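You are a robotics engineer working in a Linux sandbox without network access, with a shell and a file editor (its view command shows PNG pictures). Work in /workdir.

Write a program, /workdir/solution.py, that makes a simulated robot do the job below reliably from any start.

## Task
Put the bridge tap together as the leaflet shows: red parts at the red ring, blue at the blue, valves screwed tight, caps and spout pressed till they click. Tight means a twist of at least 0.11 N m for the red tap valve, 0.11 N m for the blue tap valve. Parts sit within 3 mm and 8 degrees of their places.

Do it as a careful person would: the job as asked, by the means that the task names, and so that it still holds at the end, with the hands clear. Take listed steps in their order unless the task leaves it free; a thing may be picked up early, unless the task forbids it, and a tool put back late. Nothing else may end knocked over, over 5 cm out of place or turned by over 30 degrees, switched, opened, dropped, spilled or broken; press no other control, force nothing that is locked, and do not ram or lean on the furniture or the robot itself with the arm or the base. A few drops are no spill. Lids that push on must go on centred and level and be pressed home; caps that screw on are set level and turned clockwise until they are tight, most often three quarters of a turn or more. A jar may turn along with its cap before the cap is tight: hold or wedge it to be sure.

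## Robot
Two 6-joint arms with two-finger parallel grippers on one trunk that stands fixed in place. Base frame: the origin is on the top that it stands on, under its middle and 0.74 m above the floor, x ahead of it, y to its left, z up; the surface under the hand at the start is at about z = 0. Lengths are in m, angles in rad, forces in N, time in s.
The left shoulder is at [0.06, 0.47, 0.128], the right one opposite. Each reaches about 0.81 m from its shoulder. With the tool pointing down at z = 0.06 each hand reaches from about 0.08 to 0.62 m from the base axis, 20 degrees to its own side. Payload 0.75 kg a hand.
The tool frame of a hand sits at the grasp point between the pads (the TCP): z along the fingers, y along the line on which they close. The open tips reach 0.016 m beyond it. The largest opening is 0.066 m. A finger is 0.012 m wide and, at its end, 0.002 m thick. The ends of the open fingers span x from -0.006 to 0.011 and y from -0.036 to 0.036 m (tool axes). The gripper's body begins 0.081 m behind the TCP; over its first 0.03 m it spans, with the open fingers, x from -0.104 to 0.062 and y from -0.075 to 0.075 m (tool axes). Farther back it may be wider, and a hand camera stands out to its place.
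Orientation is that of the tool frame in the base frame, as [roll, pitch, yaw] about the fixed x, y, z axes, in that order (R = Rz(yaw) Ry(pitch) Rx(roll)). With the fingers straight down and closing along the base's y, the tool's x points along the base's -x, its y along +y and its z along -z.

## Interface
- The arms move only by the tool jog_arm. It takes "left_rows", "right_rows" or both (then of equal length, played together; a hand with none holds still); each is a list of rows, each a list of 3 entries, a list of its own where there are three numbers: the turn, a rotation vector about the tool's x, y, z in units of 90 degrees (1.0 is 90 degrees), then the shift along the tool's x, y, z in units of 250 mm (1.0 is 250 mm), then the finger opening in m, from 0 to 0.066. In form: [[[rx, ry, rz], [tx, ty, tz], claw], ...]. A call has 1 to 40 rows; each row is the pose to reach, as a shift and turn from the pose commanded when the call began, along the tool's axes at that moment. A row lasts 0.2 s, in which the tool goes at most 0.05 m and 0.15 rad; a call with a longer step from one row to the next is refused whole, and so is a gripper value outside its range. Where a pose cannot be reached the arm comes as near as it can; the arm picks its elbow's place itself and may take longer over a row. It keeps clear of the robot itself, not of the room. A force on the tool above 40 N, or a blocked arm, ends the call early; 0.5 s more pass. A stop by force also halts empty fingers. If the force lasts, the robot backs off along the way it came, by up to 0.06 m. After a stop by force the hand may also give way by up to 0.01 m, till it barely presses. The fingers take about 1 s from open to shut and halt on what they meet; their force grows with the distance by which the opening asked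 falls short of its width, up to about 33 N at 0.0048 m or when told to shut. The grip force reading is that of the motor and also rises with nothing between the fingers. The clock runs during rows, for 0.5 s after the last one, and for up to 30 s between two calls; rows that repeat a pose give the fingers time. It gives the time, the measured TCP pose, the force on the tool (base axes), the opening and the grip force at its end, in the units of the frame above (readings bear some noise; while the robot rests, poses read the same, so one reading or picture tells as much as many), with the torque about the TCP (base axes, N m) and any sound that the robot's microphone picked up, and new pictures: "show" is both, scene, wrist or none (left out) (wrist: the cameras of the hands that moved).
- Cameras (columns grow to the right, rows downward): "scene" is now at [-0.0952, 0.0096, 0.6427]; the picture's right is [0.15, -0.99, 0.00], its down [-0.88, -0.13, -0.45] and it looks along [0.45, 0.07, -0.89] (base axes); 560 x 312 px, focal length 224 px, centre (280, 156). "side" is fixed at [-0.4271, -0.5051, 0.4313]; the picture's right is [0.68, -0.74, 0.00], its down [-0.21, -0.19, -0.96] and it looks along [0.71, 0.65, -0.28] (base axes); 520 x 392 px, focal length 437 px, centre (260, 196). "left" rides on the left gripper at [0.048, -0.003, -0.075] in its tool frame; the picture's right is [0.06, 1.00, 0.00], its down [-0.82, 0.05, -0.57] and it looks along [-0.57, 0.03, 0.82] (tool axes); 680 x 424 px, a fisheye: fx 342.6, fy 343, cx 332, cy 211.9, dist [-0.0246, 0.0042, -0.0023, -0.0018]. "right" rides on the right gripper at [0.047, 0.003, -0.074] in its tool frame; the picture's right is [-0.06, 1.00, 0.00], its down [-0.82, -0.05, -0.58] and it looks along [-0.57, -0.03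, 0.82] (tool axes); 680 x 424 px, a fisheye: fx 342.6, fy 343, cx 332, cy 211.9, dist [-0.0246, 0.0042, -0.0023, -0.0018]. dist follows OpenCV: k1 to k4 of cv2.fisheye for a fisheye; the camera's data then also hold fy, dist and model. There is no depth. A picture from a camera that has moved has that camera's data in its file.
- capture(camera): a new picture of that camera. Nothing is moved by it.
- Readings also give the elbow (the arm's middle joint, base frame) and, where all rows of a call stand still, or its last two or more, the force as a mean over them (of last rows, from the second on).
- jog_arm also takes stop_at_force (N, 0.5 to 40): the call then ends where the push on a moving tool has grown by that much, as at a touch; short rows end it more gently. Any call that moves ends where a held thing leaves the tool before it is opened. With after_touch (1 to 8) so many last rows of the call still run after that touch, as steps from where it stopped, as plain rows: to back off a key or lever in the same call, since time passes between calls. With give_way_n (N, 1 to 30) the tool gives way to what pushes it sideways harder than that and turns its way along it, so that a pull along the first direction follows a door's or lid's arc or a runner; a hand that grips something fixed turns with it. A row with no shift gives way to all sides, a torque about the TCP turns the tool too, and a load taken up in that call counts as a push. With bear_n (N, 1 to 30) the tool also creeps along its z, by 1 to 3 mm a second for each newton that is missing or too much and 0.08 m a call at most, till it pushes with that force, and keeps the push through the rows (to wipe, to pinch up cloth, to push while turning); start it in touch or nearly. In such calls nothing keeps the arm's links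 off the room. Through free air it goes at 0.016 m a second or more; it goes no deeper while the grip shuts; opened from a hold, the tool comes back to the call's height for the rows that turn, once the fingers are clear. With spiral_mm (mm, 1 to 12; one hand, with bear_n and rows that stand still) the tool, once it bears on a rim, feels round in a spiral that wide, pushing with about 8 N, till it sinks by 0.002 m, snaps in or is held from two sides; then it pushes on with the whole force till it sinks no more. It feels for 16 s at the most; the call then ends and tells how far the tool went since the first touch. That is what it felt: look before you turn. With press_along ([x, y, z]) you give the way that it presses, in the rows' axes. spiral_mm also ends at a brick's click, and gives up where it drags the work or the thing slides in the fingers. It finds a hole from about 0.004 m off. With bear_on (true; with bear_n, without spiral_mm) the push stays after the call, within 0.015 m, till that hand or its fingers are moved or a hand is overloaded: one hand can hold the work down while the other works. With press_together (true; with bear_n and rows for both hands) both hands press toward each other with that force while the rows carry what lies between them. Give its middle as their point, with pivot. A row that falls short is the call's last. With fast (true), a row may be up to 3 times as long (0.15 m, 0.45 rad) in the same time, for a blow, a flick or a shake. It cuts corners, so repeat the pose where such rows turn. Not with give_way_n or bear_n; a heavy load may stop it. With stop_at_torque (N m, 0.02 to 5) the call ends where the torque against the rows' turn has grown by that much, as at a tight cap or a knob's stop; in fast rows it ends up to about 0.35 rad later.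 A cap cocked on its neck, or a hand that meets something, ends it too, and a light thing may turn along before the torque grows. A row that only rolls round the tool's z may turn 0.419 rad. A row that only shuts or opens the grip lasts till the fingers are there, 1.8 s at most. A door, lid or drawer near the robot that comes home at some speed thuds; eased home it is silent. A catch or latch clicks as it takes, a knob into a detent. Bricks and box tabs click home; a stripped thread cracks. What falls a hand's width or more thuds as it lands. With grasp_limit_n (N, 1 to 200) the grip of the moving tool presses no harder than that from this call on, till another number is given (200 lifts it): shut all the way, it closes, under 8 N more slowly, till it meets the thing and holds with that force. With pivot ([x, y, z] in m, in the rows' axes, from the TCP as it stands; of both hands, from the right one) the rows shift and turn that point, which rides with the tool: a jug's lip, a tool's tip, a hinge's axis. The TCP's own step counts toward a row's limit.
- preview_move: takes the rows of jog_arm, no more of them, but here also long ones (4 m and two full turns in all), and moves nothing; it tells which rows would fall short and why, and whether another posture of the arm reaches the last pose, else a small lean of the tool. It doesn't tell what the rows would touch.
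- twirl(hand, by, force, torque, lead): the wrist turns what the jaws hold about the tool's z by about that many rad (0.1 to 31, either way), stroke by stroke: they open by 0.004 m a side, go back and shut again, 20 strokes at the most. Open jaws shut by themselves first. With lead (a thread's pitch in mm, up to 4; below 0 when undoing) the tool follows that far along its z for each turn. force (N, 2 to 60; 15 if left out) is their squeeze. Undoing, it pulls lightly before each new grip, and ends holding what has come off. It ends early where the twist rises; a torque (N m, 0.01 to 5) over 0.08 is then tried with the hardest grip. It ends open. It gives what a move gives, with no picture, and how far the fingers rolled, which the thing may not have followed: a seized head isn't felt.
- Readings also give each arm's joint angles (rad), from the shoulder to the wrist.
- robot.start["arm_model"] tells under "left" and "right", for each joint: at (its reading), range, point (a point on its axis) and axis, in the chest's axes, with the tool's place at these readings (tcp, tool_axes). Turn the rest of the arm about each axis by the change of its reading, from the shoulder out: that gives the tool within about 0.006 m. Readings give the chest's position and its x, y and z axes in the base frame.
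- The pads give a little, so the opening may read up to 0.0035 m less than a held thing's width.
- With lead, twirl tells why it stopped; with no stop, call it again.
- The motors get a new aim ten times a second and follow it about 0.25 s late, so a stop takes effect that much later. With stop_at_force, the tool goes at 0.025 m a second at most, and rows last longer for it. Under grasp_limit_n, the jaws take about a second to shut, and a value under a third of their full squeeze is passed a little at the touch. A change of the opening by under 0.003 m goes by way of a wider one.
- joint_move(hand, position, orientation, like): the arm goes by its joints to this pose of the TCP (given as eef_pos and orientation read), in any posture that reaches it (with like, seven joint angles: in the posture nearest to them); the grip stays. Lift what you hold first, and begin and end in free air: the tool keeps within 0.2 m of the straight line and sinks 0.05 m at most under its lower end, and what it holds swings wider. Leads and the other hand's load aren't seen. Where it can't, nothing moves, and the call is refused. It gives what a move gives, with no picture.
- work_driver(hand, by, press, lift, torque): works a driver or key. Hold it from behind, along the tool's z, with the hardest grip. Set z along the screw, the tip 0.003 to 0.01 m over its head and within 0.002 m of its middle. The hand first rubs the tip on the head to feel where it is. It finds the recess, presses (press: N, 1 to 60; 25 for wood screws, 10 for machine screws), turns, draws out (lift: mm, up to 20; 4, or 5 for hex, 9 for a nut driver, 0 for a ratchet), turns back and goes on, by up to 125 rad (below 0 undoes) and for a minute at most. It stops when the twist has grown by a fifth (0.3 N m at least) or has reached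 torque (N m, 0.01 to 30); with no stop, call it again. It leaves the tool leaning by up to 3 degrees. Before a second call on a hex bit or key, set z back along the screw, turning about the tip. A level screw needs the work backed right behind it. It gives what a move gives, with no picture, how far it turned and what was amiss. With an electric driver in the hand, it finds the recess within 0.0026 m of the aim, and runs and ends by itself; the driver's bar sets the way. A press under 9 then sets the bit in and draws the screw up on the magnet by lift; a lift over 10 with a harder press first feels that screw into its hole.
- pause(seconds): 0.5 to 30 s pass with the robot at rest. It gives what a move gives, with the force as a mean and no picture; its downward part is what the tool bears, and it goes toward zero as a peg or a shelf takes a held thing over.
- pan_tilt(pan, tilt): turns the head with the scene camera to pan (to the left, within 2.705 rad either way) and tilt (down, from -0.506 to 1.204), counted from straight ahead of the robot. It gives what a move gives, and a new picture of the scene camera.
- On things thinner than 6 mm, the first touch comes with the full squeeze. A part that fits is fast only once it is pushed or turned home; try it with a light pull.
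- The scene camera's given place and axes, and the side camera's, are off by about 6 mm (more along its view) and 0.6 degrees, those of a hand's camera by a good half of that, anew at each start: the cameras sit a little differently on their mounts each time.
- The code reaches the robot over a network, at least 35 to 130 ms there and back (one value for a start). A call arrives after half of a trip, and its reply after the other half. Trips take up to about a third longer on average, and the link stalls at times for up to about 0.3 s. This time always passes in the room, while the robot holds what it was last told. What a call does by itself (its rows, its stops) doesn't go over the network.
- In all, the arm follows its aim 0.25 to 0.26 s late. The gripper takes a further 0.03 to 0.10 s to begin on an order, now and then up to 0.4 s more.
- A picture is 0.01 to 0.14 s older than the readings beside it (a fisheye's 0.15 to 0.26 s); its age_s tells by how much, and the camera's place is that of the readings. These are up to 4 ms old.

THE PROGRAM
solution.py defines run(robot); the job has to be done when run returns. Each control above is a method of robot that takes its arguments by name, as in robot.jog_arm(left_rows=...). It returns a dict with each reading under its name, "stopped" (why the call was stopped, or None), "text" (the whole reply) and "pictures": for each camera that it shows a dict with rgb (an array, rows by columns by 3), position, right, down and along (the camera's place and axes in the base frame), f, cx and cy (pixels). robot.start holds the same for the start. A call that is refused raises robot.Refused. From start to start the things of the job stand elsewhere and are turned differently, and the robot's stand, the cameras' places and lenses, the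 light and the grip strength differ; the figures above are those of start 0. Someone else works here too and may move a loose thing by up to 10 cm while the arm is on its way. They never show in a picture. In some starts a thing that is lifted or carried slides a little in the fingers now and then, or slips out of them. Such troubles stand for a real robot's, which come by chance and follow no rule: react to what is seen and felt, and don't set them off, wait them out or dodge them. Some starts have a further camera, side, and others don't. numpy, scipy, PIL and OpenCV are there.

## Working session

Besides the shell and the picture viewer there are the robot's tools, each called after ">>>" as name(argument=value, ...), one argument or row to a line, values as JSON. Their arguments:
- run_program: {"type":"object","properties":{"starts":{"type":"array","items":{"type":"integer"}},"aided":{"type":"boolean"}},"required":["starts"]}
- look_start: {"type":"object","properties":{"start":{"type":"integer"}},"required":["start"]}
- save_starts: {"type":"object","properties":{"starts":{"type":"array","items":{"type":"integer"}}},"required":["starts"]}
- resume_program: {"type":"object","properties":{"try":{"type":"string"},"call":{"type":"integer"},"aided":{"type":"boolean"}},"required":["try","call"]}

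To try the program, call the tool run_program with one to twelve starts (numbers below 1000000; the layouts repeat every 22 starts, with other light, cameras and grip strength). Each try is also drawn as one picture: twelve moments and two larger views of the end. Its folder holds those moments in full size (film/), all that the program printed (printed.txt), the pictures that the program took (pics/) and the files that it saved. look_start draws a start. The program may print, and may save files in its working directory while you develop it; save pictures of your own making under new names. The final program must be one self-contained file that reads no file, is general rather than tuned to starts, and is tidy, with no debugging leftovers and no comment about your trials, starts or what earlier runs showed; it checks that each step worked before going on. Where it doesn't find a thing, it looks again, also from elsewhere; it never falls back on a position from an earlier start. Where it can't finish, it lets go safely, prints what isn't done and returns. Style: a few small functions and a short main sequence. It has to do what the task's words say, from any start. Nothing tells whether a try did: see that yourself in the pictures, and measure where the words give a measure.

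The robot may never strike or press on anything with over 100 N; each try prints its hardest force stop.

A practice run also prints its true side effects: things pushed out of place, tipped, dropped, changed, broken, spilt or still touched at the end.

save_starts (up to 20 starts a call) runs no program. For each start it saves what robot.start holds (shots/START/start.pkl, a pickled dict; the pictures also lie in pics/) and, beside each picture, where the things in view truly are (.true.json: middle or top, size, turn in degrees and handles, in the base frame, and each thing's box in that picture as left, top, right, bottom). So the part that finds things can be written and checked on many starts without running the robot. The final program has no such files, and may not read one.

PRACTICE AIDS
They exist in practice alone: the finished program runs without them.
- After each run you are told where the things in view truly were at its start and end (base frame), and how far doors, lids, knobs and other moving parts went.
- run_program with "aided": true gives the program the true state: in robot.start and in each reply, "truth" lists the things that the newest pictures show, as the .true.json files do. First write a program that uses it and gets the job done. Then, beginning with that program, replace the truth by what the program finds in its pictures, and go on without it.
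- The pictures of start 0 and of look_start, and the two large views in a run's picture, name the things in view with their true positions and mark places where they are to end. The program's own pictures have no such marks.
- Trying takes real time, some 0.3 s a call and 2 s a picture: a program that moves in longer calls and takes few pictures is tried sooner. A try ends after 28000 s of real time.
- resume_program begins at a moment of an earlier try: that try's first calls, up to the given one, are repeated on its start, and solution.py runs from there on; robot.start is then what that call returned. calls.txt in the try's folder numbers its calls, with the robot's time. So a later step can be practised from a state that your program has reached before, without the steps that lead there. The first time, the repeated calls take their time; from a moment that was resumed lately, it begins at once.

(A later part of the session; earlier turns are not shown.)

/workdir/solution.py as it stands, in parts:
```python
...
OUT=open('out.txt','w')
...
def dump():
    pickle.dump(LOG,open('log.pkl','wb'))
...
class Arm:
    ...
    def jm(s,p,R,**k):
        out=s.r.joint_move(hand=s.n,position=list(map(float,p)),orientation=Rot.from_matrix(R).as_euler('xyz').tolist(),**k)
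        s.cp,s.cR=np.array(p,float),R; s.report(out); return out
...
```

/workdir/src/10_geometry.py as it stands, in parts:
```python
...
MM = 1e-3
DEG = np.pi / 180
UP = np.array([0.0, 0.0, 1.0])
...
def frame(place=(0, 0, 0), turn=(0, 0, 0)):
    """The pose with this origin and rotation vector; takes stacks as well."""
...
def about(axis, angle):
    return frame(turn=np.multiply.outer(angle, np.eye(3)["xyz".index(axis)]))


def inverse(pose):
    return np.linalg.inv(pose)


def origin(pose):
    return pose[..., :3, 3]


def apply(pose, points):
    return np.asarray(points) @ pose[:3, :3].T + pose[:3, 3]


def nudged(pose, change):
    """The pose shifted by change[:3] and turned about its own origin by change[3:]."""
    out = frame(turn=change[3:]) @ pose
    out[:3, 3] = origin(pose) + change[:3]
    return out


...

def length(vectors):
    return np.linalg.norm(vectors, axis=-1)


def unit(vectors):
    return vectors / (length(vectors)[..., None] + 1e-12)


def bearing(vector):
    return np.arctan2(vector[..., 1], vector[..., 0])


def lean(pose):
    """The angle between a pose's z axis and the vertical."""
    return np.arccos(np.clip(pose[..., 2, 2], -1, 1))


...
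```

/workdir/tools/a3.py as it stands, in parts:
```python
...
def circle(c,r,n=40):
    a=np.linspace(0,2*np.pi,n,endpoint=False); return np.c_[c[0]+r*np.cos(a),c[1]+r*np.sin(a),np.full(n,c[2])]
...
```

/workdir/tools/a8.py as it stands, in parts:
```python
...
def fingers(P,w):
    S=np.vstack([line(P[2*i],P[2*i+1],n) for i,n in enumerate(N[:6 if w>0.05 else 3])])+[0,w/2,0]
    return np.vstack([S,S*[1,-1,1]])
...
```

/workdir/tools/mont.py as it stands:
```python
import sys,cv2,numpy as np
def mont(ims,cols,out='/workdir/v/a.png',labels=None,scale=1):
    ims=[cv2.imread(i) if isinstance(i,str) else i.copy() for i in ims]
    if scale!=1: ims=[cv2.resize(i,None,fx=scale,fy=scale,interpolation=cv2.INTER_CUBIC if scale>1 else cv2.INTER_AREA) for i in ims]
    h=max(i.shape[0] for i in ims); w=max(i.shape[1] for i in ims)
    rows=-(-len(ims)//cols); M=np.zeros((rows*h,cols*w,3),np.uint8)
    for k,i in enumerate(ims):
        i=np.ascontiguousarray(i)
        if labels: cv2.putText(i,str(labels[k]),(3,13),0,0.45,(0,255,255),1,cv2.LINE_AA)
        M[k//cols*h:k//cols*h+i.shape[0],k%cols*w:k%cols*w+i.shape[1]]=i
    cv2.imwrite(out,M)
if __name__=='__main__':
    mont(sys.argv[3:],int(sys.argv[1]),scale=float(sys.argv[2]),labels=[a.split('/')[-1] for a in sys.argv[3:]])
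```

View /workdir/v/a.png

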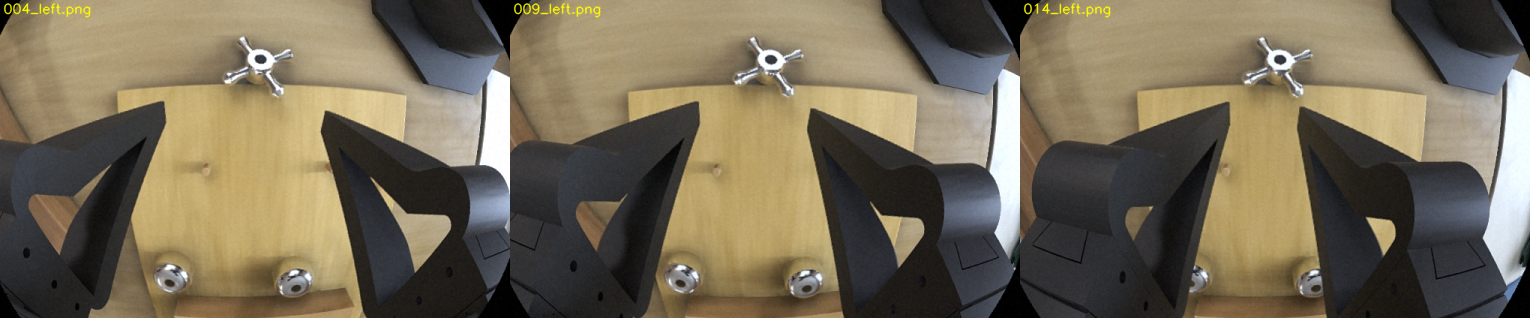

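```bash
cd /workdir && python3 - <<'E'
import re
s=open('src/10_geometry.py').read()
a=s.index('def nudged'); b=s.index('def length')
s=s[:a]+'''def nudged(pose, change, pivot=None):
    """The pose shifted by change[:3] and turned by change[3:], in its own axes or the pivot's."""
    step = frame(change[..., :3], change[..., 3:])
    return pose @ step if pivot is None else pivot @ step @ inverse(pivot) @ pose


def difference(pose, other):
    """The change that nudges other onto pose."""
    step = inverse(other) @ pose
    return np.concatenate([origin(step), Rotation.from_matrix(step[..., :3, :3]).as_rotvec()], -1)


def raised(pose, height):
    return frame(np.multiply.outer(height, UP)) @ pose


'''+s[b:]
open('src/10_geometry.py','w').write(s)
E
cat > src/20_shapes.py <<'E'


# ---------------------------------------------------------------- shapes of the things (mm)

class Tube:
    """A surface through a run of rings, each given by its pose and radius."""

    def __init__(self, poses, radii, weight=1.0):
        self.poses, self.radii, self.weight = poses, radii, weight
        spokes = about("z", np.linspace(0, 2 * np.pi, 41))[:, :3, 0]
        self.grid = origin(poses)[:, None] + radii[:, None, None] * np.einsum("kij,nj->kni", poses[:, :3, :3], spokes)
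        self.normals = np.cross(self.grid[1:, 1:] - self.grid[:-1, :-1], self.grid[1:, :-1] - self.grid[:-1, 1:])
        course = unit(np.diff(self.grid[:, 0], axis=0))
        self.sharp = (course[1:] * course[:-1]).sum(1) < 0.75

    def outline(self, eye):
        """The mesh's edges that are silhouettes or creases from there."""
        grid = self.grid
        front = ((eye - grid[1:, 1:]) * self.normals).sum(-1) > 0
        along = front != np.roll(front, 1, axis=1)
        around = (front[1:] != front[:-1]) | (front[1:] & self.sharp[:, None])
        return np.concatenate([np.stack([grid[:-1, :-1], grid[1:, :-1]], 2)[along],
                               np.stack([grid[1:-1, :-1], grid[1:-1, 1:]], 2)[around]])


class Shape:
    """Tubes and straight edges; the origin is under the middle of the foot."""

    def __init__(self, tubes, edges=np.zeros((0, 2, 3))):
        self.tubes, self.edges = tubes, edges
        self.discs = np.concatenate([tube.poses for tube in tubes])
        self.radii = np.concatenate([tube.radii for tube in tubes])
        self.cloud = np.concatenate([tube.grid[::2, :-1:5].reshape(-1, 3) for tube in tubes])
        self.height = max(tube.grid[..., 2].max() for tube in tubes)

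    def outline(self, eye):
        """Evenly spread points on the contours that show from there, and their directions."""
        pieces = [tube.outline(eye) for tube in self.tubes] + [self.edges]
        weights = np.repeat([tube.weight for tube in self.tubes] + [0.5], [len(piece) for piece in pieces])
        first, last = np.concatenate(pieces).transpose(1, 0, 2)
        run = np.r_[0, np.cumsum(weights * length(unit(last - eye) - unit(first - eye)))]
        count = int(np.clip(run[-1] / 0.008, 80, 450))
        share, index = np.modf(np.interp((np.arange(count) + 0.5) * run[-1] / count, run, np.arange(len(run))))
        course = (last - first)[index.astype(int)]
        points = first[index.astype(int)] + share[:, None] * course
        rays, axes, gaps = unit(eye - points), self.discs[:, :3, 2], origin(self.discs) - points[:, None]
        reach = (gaps * axes).sum(-1) / (rays @ axes.T + 1e-9)
        hidden = ((reach > MM) & (length(rays[:, None] * reach[..., None] - gaps) < self.radii - 0.2 * MM)).any(1)
        return points[~hidden], unit(course[~hidden])


def polyline(corners, step):
    """Points along the corners, at most a step apart."""
    corners = np.asarray(corners, float)
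    legs = [np.linspace(a, b, int(length(b - a) / step) + 1, endpoint=False) for a, b in zip(corners, corners[1:])]
    return np.concatenate(legs + [corners[-1:]])


def lathe(profile, pose=np.eye(4), weight=1.0):
    """A turned piece from its (radius, height) pairs."""
    radii, heights = polyline(profile, 4).T * MM
    return Tube(pose @ frame(np.outer(heights, UP)), radii, weight)
E
cat > src/22_models.py <<'E'


POSTS = {"blue": frame([0.075, 0, 0.0862]), "red": frame([-0.075, 0, 0.0862])}
SOCKET = frame([0, 0, 0.0942])
BLOCK_RIM = polyline(np.array([(1, 1, 1), (-1, 1, 1), (-1, -1, 1), (1, -1, 1), (1, 1, 1)]) * (0.135, 0.0797, 0.0388), 0.015)
BODY = Shape([lathe([(27.3, -43), (27.3, -40.7), (20, -36)], post, 0.6) for post in POSTS.values()]
             + [lathe([(19, -36), (19, -10)], post, 0) for post in POSTS.values()]
             + [lathe([(20.1, -10), (20.1, 0), (10.3, 0), (10.3, -1)], post) for post in POSTS.values()]
             + [lathe([(16, -2), (16, 0), (9.35, 0), (9.35, -1)], SOCKET), lathe([(16, -40), (16, -2)], SOCKET, 0),
                lathe([(10, -60), (10, 60)], frame([0, 0, 0.063], [0, np.pi / 2, 0]), 0)],
             np.stack([BLOCK_RIM[:-1], BLOCK_RIM[1:]], 1))

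FINGER_EDGES = MM * np.array([[(14.3, 15.3, -15.7), (7.3, 1.2, 18.1)], [(7.3, 0.1, 16.0), (-1.3, 0.1, 15.9)],
                              [(-2.0, 0.1, 15.7), (-24.1, 6.2, -45.1)], [(6.8, 3.8, -26.1), (8.5, 7.0, -40.9)],
                              [(9.7, 6.6, -43.6), (15.5, 7.1, -49.6)], [(15.5, 7.9, -55.8), (3.5, 7.6, -55.9)]])
FINGER_COVER = MM * polyline([(-2, 0, 17), (7, 0, 19), (15, 15, -15), (19, 25, -28), (22, 45, -36), (22, 150, -36),
                              (-100, 150, -90), (-42, 10, -90), (-24, 6, -45), (-2, 0, 17)], 8)


class Fingers:
    """The edges of the open fingers, in the tool's frame."""

    def __init__(self, opening):
        self.opening = opening

    def outline(self, eye):
        counts = (14, 6, 20, 5, 5, 6)
        points = np.concatenate([np.linspace(*edge, 2 * n + 1)[1::2] for edge, n in zip(FINGER_EDGES, counts)])
        course = np.repeat(unit(FINGER_EDGES[:, 1] - FINGER_EDGES[:, 0]), counts, axis=0)
        return [np.concatenate([half, half * (1, -1, 1)]) for half in (points + (0, self.opening / 2, 0), course)]
E
cat > src/30_view.py <<'E'


# ---------------------------------------------------------------- pictures

def camera_pose(picture):
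    axes = np.transpose([picture["right"], picture["down"], picture["along"]])
    return frame(picture["position"], Rotation.from_matrix(axes).as_rotvec())


def sample(image, pixels, method=cv2.INTER_LINEAR):
    pixels = np.asarray(pixels, np.float32)
    values = cv2.remap(image, pixels.reshape(-1, pixels.shape[-2], 2), None, method)
    return values.reshape(pixels.shape[:-1] + image.shape[2:])


class View:
    """A picture, the pose of its camera, its edges and the part of it that nothing hides."""

    def __init__(self, picture, pose):
        self.lens, self.pose, self.blurred = picture, pose, {}
        self.focus = np.array([picture["f"], picture.get("fy", picture["f"])])
        self.centre = np.array([picture["cx"], picture["cy"]])
        rgb = np.asarray(picture["rgb"], np.float32)
        self.rgb = rgb / max(np.percentile(rgb.mean(2), 70), 1)
        light = np.log(cv2.GaussianBlur(self.rgb, (0, 0), 0.7).mean(2) + 0.5)
        colour = np.log(cv2.GaussianBlur(self.rgb, (0, 0), 1.2) + 0.25)
        features = np.dstack([1.5 * light, 4 * (colour[..., 0] - colour[..., 1]), 3 * (colour[..., 1] - colour[..., 2])])
        self.slopes = [cv2.Sobel(features, -1, *order, scale=1 / 8) for order in ((1, 0), (0, 1))]
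        self.free = np.pad(np.ones(np.array(light.shape) - 6, np.float32), 3)
        if "dist" in picture:
            self.free *= length(np.dstack(np.indices(light.shape)[::-1]) - self.centre) < picture["f"]

    def widening(self, angle):
        return np.polyval(np.r_[self.lens["dist"][::-1], 1], np.minimum(angle, 1.3) ** 2)

    def pixels(self, points):
        local = apply(inverse(self.pose), points)
        angle = np.arctan2(length(local[..., :2]), local[..., 2])
        radius = angle * self.widening(angle) if "dist" in self.lens else np.tan(np.minimum(angle, 1.5))
        return self.centre + self.focus * unit(local[..., :2]) * radius[..., None]

    def hide(self, polygon):
        corners = [np.round(polygon).astype(np.int32)]
        cv2.fillPoly(self.free, corners, 0)
        cv2.polylines(self.free, corners, True, 0, 7)
        self.blurred = {}

    def edges(self, blur):
        """The edges' strength and direction, as vectors of the doubled angle."""
        if not self.blurred:
            x, y = self.slopes
            xx, xy, yy = (x * x).sum(2), (x * y).sum(2), (y * y).sum(2)
            self.blurred[0] = np.dstack([xx - yy, 2 * xy]) * (self.free / (xx + yy + 0.05 ** 2))[..., None]
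        if blur not in self.blurred:
            self.blurred[blur] = cv2.GaussianBlur(self.blurred[0], (0, 0), blur)
        return self.blurred[blur]

    def nearest_edges(self, pixels, normals, reach):
        """For each contour point, how far along its normal the best edge lies, and how clear it is."""
        steps = np.arange(-reach, reach + 0.1, 0.25)
        probes = pixels[:, None] + normals[:, None] * steps[:, None]
        slope = length(sum(sample(self.slopes[i], probes, cv2.INTER_CUBIC) * normals[:, i, None, None] for i in (0, 1)))
        peaks = np.pad((slope[:, 1:-1] > slope[:, :-2]) & (slope[:, 1:-1] >= slope[:, 2:]), ((0, 0), (1, 1)))
        clear = peaks * sample(self.free, probes) * slope ** 2 / (slope ** 2 + 0.04 ** 2)
        best = (clear * np.sqrt(slope) * np.exp(-(steps / reach) ** 2)).argmax(1)
        return steps[best], clear[np.arange(len(best)), best]


class Fit:
    """The pose near a guess at which a shape's contours lie on the picture's edges.

    spread is the guess's uncertainty in mm and degrees, along the guess's axes or the pivot's.
    quality is the share of the visible contour that has found an edge.
    """

    def __init__(self, view, shape, guess, spread, pivot=None):
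        self.view, self.shape, self.guess, self.pivot = view, shape, guess, pivot
        self.spread = np.multiply(spread, np.repeat([MM, DEG], 3))
        self.change = np.zeros(6)
        self.search()
        for reach in (4, 3, 2, 2):
            self.refine(reach)

    @property
    def pose(self):
        return nudged(self.guess, self.change * self.spread, self.pivot)

    def contour(self):
        """The contour's pixels, its normals, and the pixels' motion for each unit of change."""
        pose = self.pose
        points, course = self.shape.outline(origin(inverse(pose) @ self.view.pose))
        pixels = self.view.pixels(apply(pose, points))
        normals = unit(self.view.pixels(apply(pose, points + 1e-4 * course)) - pixels)[:, ::-1] * (1, -1)
        near = nudged(self.guess, (self.change + 0.01 * np.eye(6)) * self.spread, self.pivot)
        return pixels, normals, 100 * (self.view.pixels([apply(other, points) for other in near]) - pixels)

    def search(self, count=1000):
        """Evolves a crowd of poses on ever sharper edges."""
        random = np.random.default_rng(0)
        crowd = random.normal(size=(2 * count, 6))
        pixels, normals, motion = self.contour()
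        coarsest = np.clip(np.round(min(length(pixels.std(0)), length(motion).max()) / 5), 2, 8)
        for blur in np.minimum((8, 8, 4, 4, 4, 2, 2, 2, 1, 1), coarsest):
            x, y = normals.T
            moved = pixels + np.tensordot(crowd - self.change, motion, 1)
            score = np.tensordot(sample(self.view.edges(blur), moved), np.c_[x * x - y * y, 2 * x * y])
            best = crowd[np.argsort(-score * np.exp(-0.01 * (crowd ** 2).sum(1)))[:count // 20]]
            self.change = best[0]
            pixels, normals, motion = self.contour()
            a, b, c = random.choice(best, (3, count))
            young = a + (b - c) * random.uniform(0, 0.75, (count, 1)) + random.normal(0, 0.01 * blur, (count, 6))
            crowd = np.concatenate([best, young])

    def refine(self, reach):
        pixels, normals, motion = self.contour()
        effect = (motion * normals).sum(-1).T
        gaps, clear = self.view.nearest_edges(pixels, normals, reach)
        step = np.zeros(6)
        for _ in range(8):
            weights = clear / (1 + (3 * (gaps - effect @ step) / reach) ** 2)
            certainty = effect.T @ (effect * weights[:, None]) / 4 + np.eye(6)
            step = np.linalg.solve(certainty, effect.T @ (weights * gaps) / 4 - self.change)
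        self.change = self.change + step
        self.doubt = np.linalg.inv(certainty) * np.outer(self.spread, self.spread)
        self.quality = weights.sum() / max(sample(self.view.free, pixels).sum(), 0.2 * len(pixels))
E
cat > src/40_arm.py <<'E'


# ---------------------------------------------------------------- the arms

UPPER_ARM, FOREARM, HAND, CRANK = 0.30585, 0.3, 0.1997, 0.19595
OPEN = 0.066


class Arm:
    """One arm. Its poses and joints are true ones: the readings with the joints' offsets added."""

    def __init__(self, robot, name):
        self.robot, self.name, self.reply = robot, name, robot.start
        self.shoulder = np.array([0.06, 0.47 if name == "left" else -0.47, 0.128])
        self.offsets, self.slack, self.trim = np.zeros(6), np.zeros(6), np.zeros((2, 6))
        self.aim, self.goal, self.claw = None, self.joints, OPEN
        self.given_mount = self.mount = inverse(self.read_pose) @ camera_pose(robot.start["pictures"][name])

    def forward(self, joints):
        waist, lift, bend, twist, pitch, roll = np.moveaxis(joints, -1, 0)
        return (frame(self.shoulder) @ about("z", waist) @ about("y", lift + CRANK) @ frame(UPPER_ARM * UP)
                @ about("y", bend - CRANK) @ frame(FOREARM * UP)
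                @ about("z", twist) @ about("y", pitch) @ about("z", roll) @ frame(HAND * UP))

    def solve(self, pose):
        """The joints for a pose; where it is too far, those of the stretched arm."""
        wrist = origin(pose) - HAND * pose[..., :3, 2] - self.shoulder
        bend = np.arccos(np.clip((length(wrist) ** 2 - UPPER_ARM ** 2 - FOREARM ** 2) / (2 * UPPER_ARM * FOREARM), -1, 1))
        lift = (np.arctan2(length(wrist[..., :2]), wrist[..., 2])
                - np.arctan2(FOREARM * np.sin(bend), UPPER_ARM + FOREARM * np.cos(bend)))
        hand = about("y", -lift - bend) @ about("z", -bearing(wrist)) @ pose
        return np.stack([bearing(wrist), lift - CRANK, bend + CRANK, bearing(hand[..., 2]), lean(hand),
                         np.arctan2(hand[..., 2, 1], -hand[..., 2, 0])], -1)

    def reading(self, what):
        return self.reply[f"{self.name}_{what}"]

    @property
    def read_pose(self):
        return frame(self.reading("eef_pos"), Rotation.from_euler("xyz", self.reading("orientation")).as_rotvec())

    @property
    def joints(self):
        return self.solve(self.read_pose) + self.offsets

    @property
    def pose(self):
        return self.forward(self.joints)

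    def lag(self, joints, slack):
        """How far weight and friction keep the joints from their aim; slack is the way each has last turned."""
        out = UPPER_ARM * np.sin(joints[1] + CRANK) + FOREARM * np.sin(joints[1] + joints[2]) - 0.45
        rising, falling = self.trim + 1e-3 * np.array([(-3, 5 + 10 * out, -2, -4, -4, -4), (3, 34 + 78 * out, 17, 4, 4, 4)])
        return ((1 + slack) * rising + (1 - slack) * falling) / 2

    def send(self, aims, **options):
        """Plays the aims as rows. After a stop or a call that feels its way, the robot's aim is no longer known."""
        start = self.aim
        if start is None:
            start = self.forward(self.goal - self.offsets - self.lag(self.goal, self.slack))
        rows = [[(step[3:] / (np.pi / 2)).tolist(), (step[:3] / 0.25).tolist(), float(self.claw)]
                for step in difference(np.array(aims), start)]
        self.reply = self.robot.jog_arm(**{f"{self.name}_rows": rows}, **options)
        self.aim = aims[-1]

    def follow(self, path, **options):
        """Goes through joint values, a row each, aiming off by the lag."""
        aims, slack, goal = [], self.slack, self.goal
        for joints in path:
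            slack = np.clip(slack + (joints - goal) / 0.0005, -1, 1)
            goal = joints
            aims.append(self.forward(joints - self.offsets - self.lag(joints, slack)))
        for first in range(0, len(aims), 40):
            self.send(aims[first:first + 40], **options)
            if self.reply["stopped"]:
                break
        self.slack, self.goal = slack, goal

    def line(self, pose, pace=0.025, **options):
        """Goes straight to a pose, at most pace a row."""
        start = self.forward(self.goal)
        step = difference(pose, start)
        shares = eased(max(length(step[:3]) / pace, length(step[3:]) / 0.1))
        self.follow(self.solve(nudged(start, np.outer(shares, step))), **options)

    def swing(self, pose):
        """Goes to a pose by the joints."""
        turn = self.solve(pose) - self.goal
        poses = self.forward(self.goal + np.outer(np.linspace(0, 1, 11), turn))
        steps = difference(poses[1:], poses[:-1])
        shares = eased(10 * max(length(steps[:, :3]).max() / 0.04, length(steps[:, 3:]).max() / 0.13))
        self.follow(self.goal + np.outer(shares, turn))

    def settle(self, tolerance=0.6 * MM, tries=4):
        """In free air: learns the lag from where the arm has come to rest, and makes up for it."""
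        goal = self.goal
        for _ in range(tries):
            miss = self.joints - goal
            if length(origin(self.pose) - origin(self.forward(goal))) < tolerance:
                return
            self.trim += np.array([self.slack > 0.9, self.slack < -0.9]) * np.where(miss * self.slack < 0, miss, miss / 2)
            self.goal = goal + miss * (abs(miss) > 0.0007)
            self.follow([goal])

    def reset(self):
        """In free air: gives the robot an aim that is known."""
        self.goal, self.slack = self.joints, np.zeros(6)
        self.aim = self.forward(self.goal - self.offsets - self.lag(self.goal, self.slack))
        self.reply = self.robot.joint_move(hand=self.name, position=origin(self.aim).tolist(),
                                           orientation=Rotation.from_matrix(self.aim[:3, :3]).as_euler("xyz").tolist(),
                                           like=list(self.reading("joint angles")))

    def grip(self, opening, **options):
        self.claw = opening
        self.follow([self.goal], **options)
        return self.reading("grip_width")

    def look(self):
        """A new view of the hand's camera, without the fingers."""
        picture = self.robot.capture(camera=self.name)["pictures"][self.name]
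        self.seen_from = self.solve(camera_pose(picture) @ inverse(self.given_mount))
        tool = self.forward(self.seen_from + self.offsets)
        view = View(picture, tool @ self.mount)
        for side in (1, -1):
            view.hide(view.pixels(apply(tool, (FINGER_COVER + (0, self.reading("grip_width") / 2, 0)) * (1, side, 1))))
        return view

    def find_mount(self):
        """Measures where the camera sits on the hand by the outline of the open fingers."""
        view = View(self.robot.capture(camera=self.name)["pictures"][self.name], self.given_mount)
        fit = Fit(view, Fingers(self.reading("grip_width")), np.eye(4), (3, 3, 4, 0.3, 0.3, 0.3))
        self.mount = inverse(fit.pose) @ self.given_mount
        return fit


def eased(rows):
    """Shares of a way that takes so many rows at full pace, with a slow start and end."""
    steps = np.r_[0.3, np.ones(int(rows)), 0.5, 0.2, 0.05]
    return np.cumsum(steps) / steps.sum()


def pointing(place, heading, tilt=0.0):
    """The tool at a place, fingers down and then raised by tilt toward the heading."""
    return frame(place) @ about("z", heading) @ about("y", np.pi - tilt)
E
cat > src/50_bench.py <<'E'


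# ---------------------------------------------------------------- the bench

class Bench:
    """The robot and what is known of the table. A Kalman filter holds the joints' offsets and the body's place."""

    def __init__(self, robot):
        self.robot = robot
        self.arms = [Arm(robot, "left"), Arm(robot, "right")]
        self.state = np.zeros(15)
        self.doubt = np.diag(np.r_[[0.015, 0.02, 0.02, 0.05, 0.05, 0.05] * 2, 0.01, 0.01, 0.04] ** 2)
        self.arms[0].offsets, self.arms[1].offsets = self.state[:6], self.state[6:12]

    @property
    def body(self):
        return on_table(*self.state[12:])

    def learn(self, arm, fit):
        """Takes in a sighting of the body."""
        seen, first = arm.mount @ inverse(fit.view.pose) @ fit.pose, 6 * self.arms.index(arm)

        def mismatch(state):
            return difference(arm.forward(arm.seen_from + state[first:first + 6]) @ seen, on_table(*state[12:]))

        noise = fit.doubt + np.diag(np.repeat([0.7 * MM, 0.25 * DEG], 3) ** 2)
        state = self.state
        for _ in range(3):
            effect = np.transpose([mismatch(state + step) - mismatch(state) for step in 1e-5 * np.eye(15)]) / 1e-5
            gain = self.doubt @ effect.T @ np.linalg.inv(effect @ self.doubt @ effect.T + noise)
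            state = self.state - gain @ (mismatch(state) + effect @ (self.state - state))
        self.state[:] = state
        self.doubt -= gain @ effect @ self.doubt


def on_table(x, y, yaw):
    return frame([x, y, 0], yaw * UP)
E
cat > dev/rec.py <<'E'


# ======================= dev harness
import pickle, builtins, time, traceback
np.set_printoptions(precision=1, suppress=True, linewidth=200)
LOG=[]; FITS=[]; OUT=open('out.txt','w')
def note(*a): builtins.print(*a,file=OUT,flush=True)
def print(*a):
    builtins.print(*a); note('PRINT',*a)
def pstr(p): return '%s r%s'%(origin(p)*1e3,np.degrees(Rotation.from_matrix(p[:3,:3]).as_rotvec()))
def dstr(d): return '%s %s'%(d[:3]*1e3,np.degrees(d[3:]))
SKIP=('time_s','left_','right_','chest','head pan','left joints','right joints')
class Rec:
    def __init__(s, robot):
        s.r=robot; s.start=robot.start; s.Refused=robot.Refused; s.truth=robot.start.get('truth'); s.arms={}
        LOG.append(('start',{},robot.start))
    def __getattr__(s,name):
        f=getattr(s.r,name)
        def g(**k):
            out=f(**k); LOG.append((name,k,{**out,'pictures':{c:{a:b for a,b in p.items() if a!='rgb'} for c,p in out.get('pictures',{}).items()}}))
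            for c,p in out.get('pictures',{}).items(): p['id']='%03d_%s'%(len(LOG)-1,c)
            if out.get('pictures') and out.get('truth') is not None: s.truth=out['truth']
            h=k.get('hand') or ('left' if 'left_rows' in k else 'right' if 'right_rows' in k else None)
            extra=[l for l in out['text'].split('\n') if not l.startswith(SKIP)] if h else ''
            opts={a:b for a,b in k.items() if not a.endswith('rows') and a not in('position','orientation','like','hand')}
            if h: note('  #%d t%.0f'%(len(LOG)-1,out['time_s']),name[:5],h[0],len(k.get(h+'_rows',())),opts or '',np.array(out[h+'_eef_pos'])*1e3,'F',out[h+'_force'],'Tz',out[h+'_ft_torque'][2],'w%.1f'%(out[h+'_grip_width']*1e3),out[h+'_gripper_force'],extra or '')
            else: note('  #%d'%(len(LOG)-1),name,opts)
            return out
        return g
def record(fit,label=''):
    FITS.append(dict(id=fit.view.lens.get('id'),label=label,q=fit.quality,pix=fit.contour()[0],pose=fit.pose,cam=fit.view.pose,guess=fit.guess))
    note('   fit',label,fit.view.lens.get('id'),'q%.2f'%fit.quality,pstr(fit.pose),'chg',dstr(fit.change*fit.spread),'sd',dstr(np.sqrt(np.diag(fit.doubt))))
    return fit
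VIEWS={}
_vinit=View.__init__
def vinit(self,picture,pose):
    _vinit(self,picture,pose); VIEWS[picture.get('id')]=({a:b for a,b in picture.items() if a!='rgb'},pose)
View.__init__=vinit
def things(truth,name): return [t for t in truth if name in t['name']]
KEEP={}
def run(robot):
    r=Rec(robot); t=time.process_time()
    try: main(r)
    except Exception: note(traceback.format_exc()); raise
    finally:
        note('cpu',time.process_time()-t)
        pickle.dump(dict(log=LOG,fits=FITS,views=VIEWS,keep=KEEP),open('log.pkl','wb'))
E
cat > dev/aid.py <<'E'

def park(arm):
    arm.swing(pointing(arm.shoulder*(1,1,0)+(0.26,0,0.3),0))
def heading(arm,p): return bearing(np.asarray(p)-arm.shoulder)
def above(arm,p,z,turn=0,tilt=0,rmax=0.585):
    """pose above p, drawn in till reachable"""
    p=np.array([p[0],p[1],z]); h=heading(arm,p)
    while True:
        T=pointing(p,h+turn,tilt)
        if length(origin(T)-HAND*T[:3,2]-arm.shoulder)<rmax: return T
        p=p-0.005*np.array([np.cos(h),np.sin(h),0])
def see_body(B,arm,spread=(8,8,8,3,3,3),learn=True):
    f=record(Fit(arm.look(),BODY,B.body,spread),'body')
    if f.quality>0.35 and learn:
        B.learn(arm,f); note('   off',np.degrees(arm.offsets).round(2).tolist(),'body',B.state[12:]*[1e3,1e3,57.3])
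    return f
def setup(r,which=(0,1)):
    B=Bench(r); b=things(r.start['truth'],'body')[0]; B.state[12:]=[*b['centre'][:2],np.radians(b['yaw'])]
    for arm in B.arms:
        arm.reset(); arm.swing(above(arm,origin(arm.pose),0.3)); park(arm)
        record(arm.find_mount(),'fingers')
    r.capture(camera='scene'); B.truth=r.truth
    for i in which:
        arm=B.arms[i]; c=origin(B.body); u=unit((c-arm.shoulder)*(1,1,0))
        arm.swing(above(arm,c,0.28))
        for k,(p,z,turn,tilt) in enumerate([(c,0.2,0,0),(c-0.15*u,0.17,0,0.35),(c,0.16,1.2,0),(c,0.16,-1.2,0)]):
            arm.swing(above(arm,p,z,turn,tilt))
            if k==0:
                f=record(Fit(arm.look(),BODY,B.body,(10,10,10,3,3,3),pivot=arm.pose@frame(-HAND*UP)),'body'); B.learn(arm,f)
            else: see_body(B,arm)
        arm.swing(above(arm,c,0.28))
        if i!=which[-1]: park(arm)
    KEEP['state']=B.state; KEEP['mount']=[a.mount for a in B.arms]
    return B
def err(arm,label=''):
    note('   err',label,(origin(arm.pose)-origin(arm.forward(arm.goal)))*1e3,'q',(arm.joints-arm.goal)*1e3,'slack',arm.slack)
_follow=Arm.follow
def follow(self,*a,**k):
    _follow(self,*a,**k); err(self)
Arm.follow=follow
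E
cat > dev/e5.py <<'E'

def main(r):
    B=setup(r,(1,0)); L,R=B.arms
    for name,z in (('blue tap valve',0.05),):
        t=things(B.truth,name)[0]; c=np.array([*t['centre'][:2],t['foot_top_z'][0]])
        L.swing(above(L,c,0.2)); 
        G=pointing(c+z*UP,heading(L,c))@frame([-0.002,0,0])
        L.line(raised(G,0.07)); L.settle(); L.look()
        L.line(G); L.settle(); L.look()
        L.grip(0); L.look(); note(things(r.truth,name))
        L.line(raised(G,0.1)); L.settle(); L.look(); note(things(r.truth,name))
        P=np.array([0.33,0.08,0.2]); L.swing(pointing(P,heading(L,P)))
        h=heading(R,P); u=np.array([np.cos(h),np.sin(h),0])
        R.swing(above(R,P-0.12*u,0.28))
        for d,z,tilt in ((0.1,0.16,0.9),(0.06,0.15,0.96),(0.06,0.11,1.2)):
            R.swing(pointing(P*(1,1,0)-d*u+z*UP,h,tilt)); R.look(); note(things(r.truth,name))
E
cat > tools/build.sh <<'E'
#!/bin/bash
cd /workdir; cat src/*.py "$@" > solution.py; python3 -m py_compile solution.py
E
chmod +x tools/build.sh; tools/build.sh dev/rec.py dev/aid.py dev/e5.py
cat > tools/lib.py <<'E'
import glob,pickle,sys,os,json
sys.path.insert(0,'/workdir/tools')
exec(compile(''.join(open(f).read() for f in sorted(glob.glob('/workdir/src/*.py'))),'/workdir/solution.py','exec'))
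from mont import mont
np.set_printoptions(precision=2,suppress=True,linewidth=190)
def rdir(r): return sorted(glob.glob(f'/workdir/runs/*{r}'))[-1] if not os.path.isdir(str(r)) else r
_L={}
def load(r):
    if r not in _L: _L[r]=pickle.load(open(rdir(r)+'/log.pkl','rb'))
    return _L[r]
def img(r,i): return cv2.imread(f'{rdir(r)}/pics/{i}.png')
def getview(r,i):
    lens,pose=load(r)['views'][i]; return View({**lens,'rgb':img(r,i)[...,::-1]},pose)
def overlay(im,pix,size=300,pad=15,col=(0,255,0),dots=True):
    if size is None: k=1; lo=np.zeros(2); out=im.copy()
    else:
        p=np.clip(pix,0,im.shape[1::-1]); c=(p.min(0)+p.max(0))/2; h=(p.max(0)-p.min(0)).max()/2+pad; k=size/(2*h); lo=c-h
        out=cv2.warpAffine(im,np.array([[k,0,-lo[0]*k],[0,k,-lo[1]*k]]),(size,size),flags=cv2.INTER_CUBIC)
    if dots:
        for u in (pix-lo)*k: cv2.circle(out,tuple(np.round(u).astype(int)),1,col,-1)
    return out
def pstr(p): return '%s r%s'%((origin(p)*1e3).round(1),np.degrees(Rotation.from_matrix(p[:3,:3]).as_rotvec()).round(1))
def dstr(d): return '%s %s'%((d[:3]*1e3).round(1),np.degrees(d[3:]).round(1))
def bgr(v): return np.ascontiguousarray(v.lens['rgb'][...,::-1])
E
cat > tools/fits.py <<'E'
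from lib import *
import re
r=sys.argv[1]; pat=sys.argv[2] if len(sys.argv)>2 else ''; size=int(sys.argv[3]) if len(sys.argv)>3 else 300
F=[f for f in load(r)['fits'] if re.search(pat,f['label']+' '+str(f['id']))][:40]
mont([overlay(img(r,f['id']),f['pix'],size or None) for f in F],min(len(F),1500//size if size else 3),labels=['%s %s %.2f'%(f['id'],f['label'],f['q']) for f in F],scale=1 if size else .75)
E
python3 - <<'E'
import sys; sys.path.insert(0,'/workdir/tools')
from lib import *
import time
L=pickle.load(open('/workdir/runs/005_start1/log.pkl','rb'))
p=L[6][2]['pictures']['left']; v=View(p,camera_pose(p))
t=time.time(); f=Fit(v,BODY,on_table(.284,-.045,-171*DEG),(10,10,10,3,3,3)); print(time.time()-t,f.quality,pstr(f.pose))
class R: start=L[0][2]; capture=lambda s,camera:L[6][2]
a=Arm(R(),'left'); g=a.find_mount(); print(g.quality,pstr(g.pose)); w=a.look()
mont([overlay(bgr(v),f.contour()[0],None),(bgr(v)*(1+1.0*(1-w.free[...,None]))).clip(0,255).astype(np.uint8)],2)
print(dstr(difference(a.pose,a.read_pose)))
E
```

```text
Traceback (most recent call last):
  File "<stdin>", line 5, in <module>
KeyError: 'left'
```

View /workdir/v/a.png

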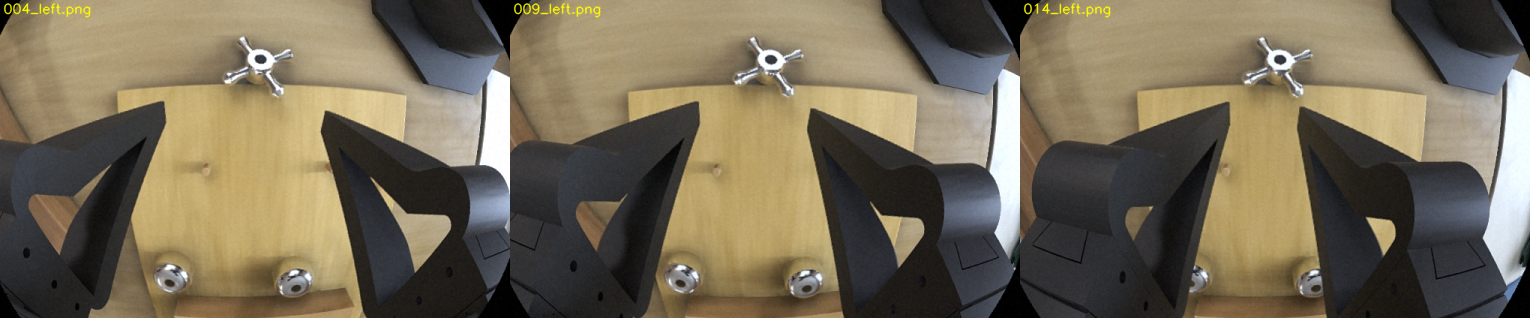

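```bash
cd /workdir && python3 - <<'E'
import sys; sys.path.insert(0,'/workdir/tools')
from lib import *
import time
L=pickle.load(open('/workdir/runs/005_start1/log.pkl','rb'))
print([(i,n) for i,(n,k,o) in enumerate(L[:9])]); print(open('runs/005_start1/calls.txt').read()[:900])
p=L[5][2]['pictures']['left']; v=View(p,camera_pose(p))
t=time.time(); f=Fit(v,BODY,on_table(.284,-.045,-171*DEG),(10,10,10,3,3,3)); print(time.time()-t,f.quality,pstr(f.pose))
class R: start=L[0][2]; capture=lambda s,camera:L[5][2]
a=Arm(R(),'left'); g=a.find_mount(); print(g.quality,pstr(g.pose)); w=a.look()
mont([overlay(bgr(v),f.contour()[0],None),(bgr(v)*(1+1.0*(1-w.free[...,None]))).clip(0,255).astype(np.uint8)],2)
print(dstr(difference(a.pose,a.read_pose)))
E
```

```text
[(0, 'start'), (1, 'jog_arm'), (2, 'joint_move'), (3, 'joint_move'), (4, 'jog_arm'), (5, 'capture'), (6, 'jog_arm'), (7, 'capture'), (8, 'jog_arm')]
1 1.2 s jog_arm
2 3.1 s joint_move
3 4.6 s joint_move
4 6.3 s jog_arm
5 6.4 s capture
6 8.3 s jog_arm
7 8.4 s capture
8 10.7 s jog_arm
9 10.9 s capture
10 12.7 s jog_arm
11 12.9 s capture
12 14.9 s jog_arm
13 15.1 s capture
14 18.4 s jog_arm
15 18.6 s capture
16 21.4 s jog_arm
17 21.6 s capture
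18 23.9 s jog_arm
19 24.0 s capture
20 25.9 s jog_arm
21 26.0 s capture
22 28.3 s jog_arm
23 28.4 s capture
24 30.5 s jog_arm
25 30.6 s capture
26 33.7 s jog_arm
27 33.9 s capture
28 37.1 s jog_arm
29 37.3 s capture
30 38.6 s jog_arm
31 38.7 s capture
32 39.8 s jog_arm
33 40.0 s capture
34 41.0 s jog_arm
35 41.2 s capture
36 42.5 s jog_arm
37 42.6 s capture
38 43.9 s jog_arm
39 44.0 s capture
40 45.5 s jog_arm
41 47.8 s joint_move
42 50.1 s joint_move
43 51.8 s jog_arm
44 51.9 s capture
45 54.0 s jog_arm
46 54.1 s capture
47 56.0 s jog_arm
48 56.1 s capture
49 58.6 s jog_arm
50 58.7 s capture
51 6
0.35425686836242676 0.4632460779238524 [284.6 -56.   -8.3] r[   0.4   -3.1 -167.5]
0.8510749412519402 [-2.8 -0.1  5.7] r[ 0.   0.1 -0.1]
[ 0. -0.  0.] [ 0. -0. -0.]
```

View /workdir/v/a.png

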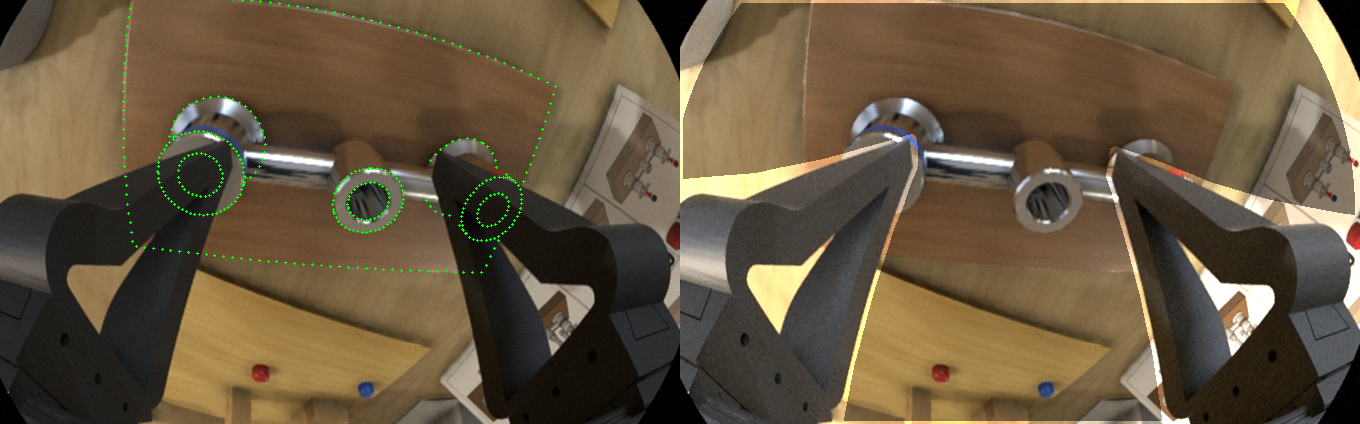

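```bash
cd /workdir && sed -i "s/p\['id'\]='%03d_%s'%(len(LOG)-1,c)/p['id']='%03d_%s'%(len(LOG),c)/" dev/rec.py && tools/build.sh dev/rec.py dev/aid.py dev/e5.py
```

```text
(no output)
```

>>> run_program(
  starts=[0],
  aided=true,
)

```text
start 0: the program ran to its end; ended at 92 s after 52 calls; force stops 0; side effects: mt valve cold is still touched; picture: runs/007_start0/film.png
truly, at the start (base frame, m): bridge tap body middle [0.146, 0.053, 0.047], turned -87.0 degrees; valve shroud middle [0.224, 0.405, 0.022], turned -171.0 degrees; cross head middle [0.395, 0.165, 0.01], turned -121.0 degrees; valve shroud middle [0.309, 0.101, 0.013], turned 78.0 degrees; cross head middle [0.239, 0.546, 0.01], turned 67.0 degrees; red tap valve middle [0.463, 0.338, 0.05], turned 130.0 degrees; red index cap middle [0.273, -0.093, 0.008], turned 113.0 degrees; blue tap valve middle [0.324, 0.258, 0.05], turned 72.0 degrees; blue index cap middle [0.346, -0.204, 0.017], turned 106.0 degrees; swan neck spout middle [0.325, -0.292, 0.102], turned -87.0 degrees; bridge tap parts board middle [0.325, 0.375, 0.021], turned -90.0 degrees; bridge tap parts board middle [0.281, -0.254, 0.05], turned -87.0 degrees; bridge tap leaflet middle [0.607, 0.0, 0.133], turned -90.0 degrees
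truly, at the end (base frame, m): bridge tap body middle [0.146, 0.053, 0.047], turned -87.0 degrees; valve shroud middle [0.224, 0.405, 0.022], turned -171.0 degrees; cross head middle [0.395, 0.165, 0.01], turned -121.0 degrees; valve shroud middle [0.309, 0.101, 0.013], turned 78.0 degrees; cross head middle [0.239, 0.546, 0.01], turned 67.0 degrees; red tap valve middle [0.463, 0.338, 0.05], turned 130.0 degrees; red index cap middle [0.273, -0.093, 0.008], turned 113.0 degrees; blue tap valve middle [0.328, 0.075, 0.192], turned 55.0 degrees; blue index cap middle [0.346, -0.204, 0.017], turned 106.0 degrees; swan neck spout middle [0.325, -0.292, 0.102], turned -87.0 degrees; bridge tap parts board middle [0.281, -0.254, 0.05], turned -87.0 degrees; bridge tap leaflet middle [0.607, 0.0, 0.133], turned -90.0 degrees; bridge tap parts board middle [0.325, 0.375, 0.021], turned -90.0 degrees
truly, parts that move: brown spares box left lid wing turns from 90 (shut) to 0 (open) degrees: 0 at the start, 0 to 0 on the way, 0 at the end; brown spares box tuck flap turns from 90 (shut) to 0 (open) degrees: -0 at the start, -0 to -0 on the way, -0 at the end; brown spares box left back ear turns from 90 (shut) to 0 (open) degrees: 0 at the start, 0 to 0 on the way, 0 at the end; brown spares box lid turns from 90 (shut) to 0 (open) degrees: -0 at the start, -0 to -0 on the way, -0 at the end
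```

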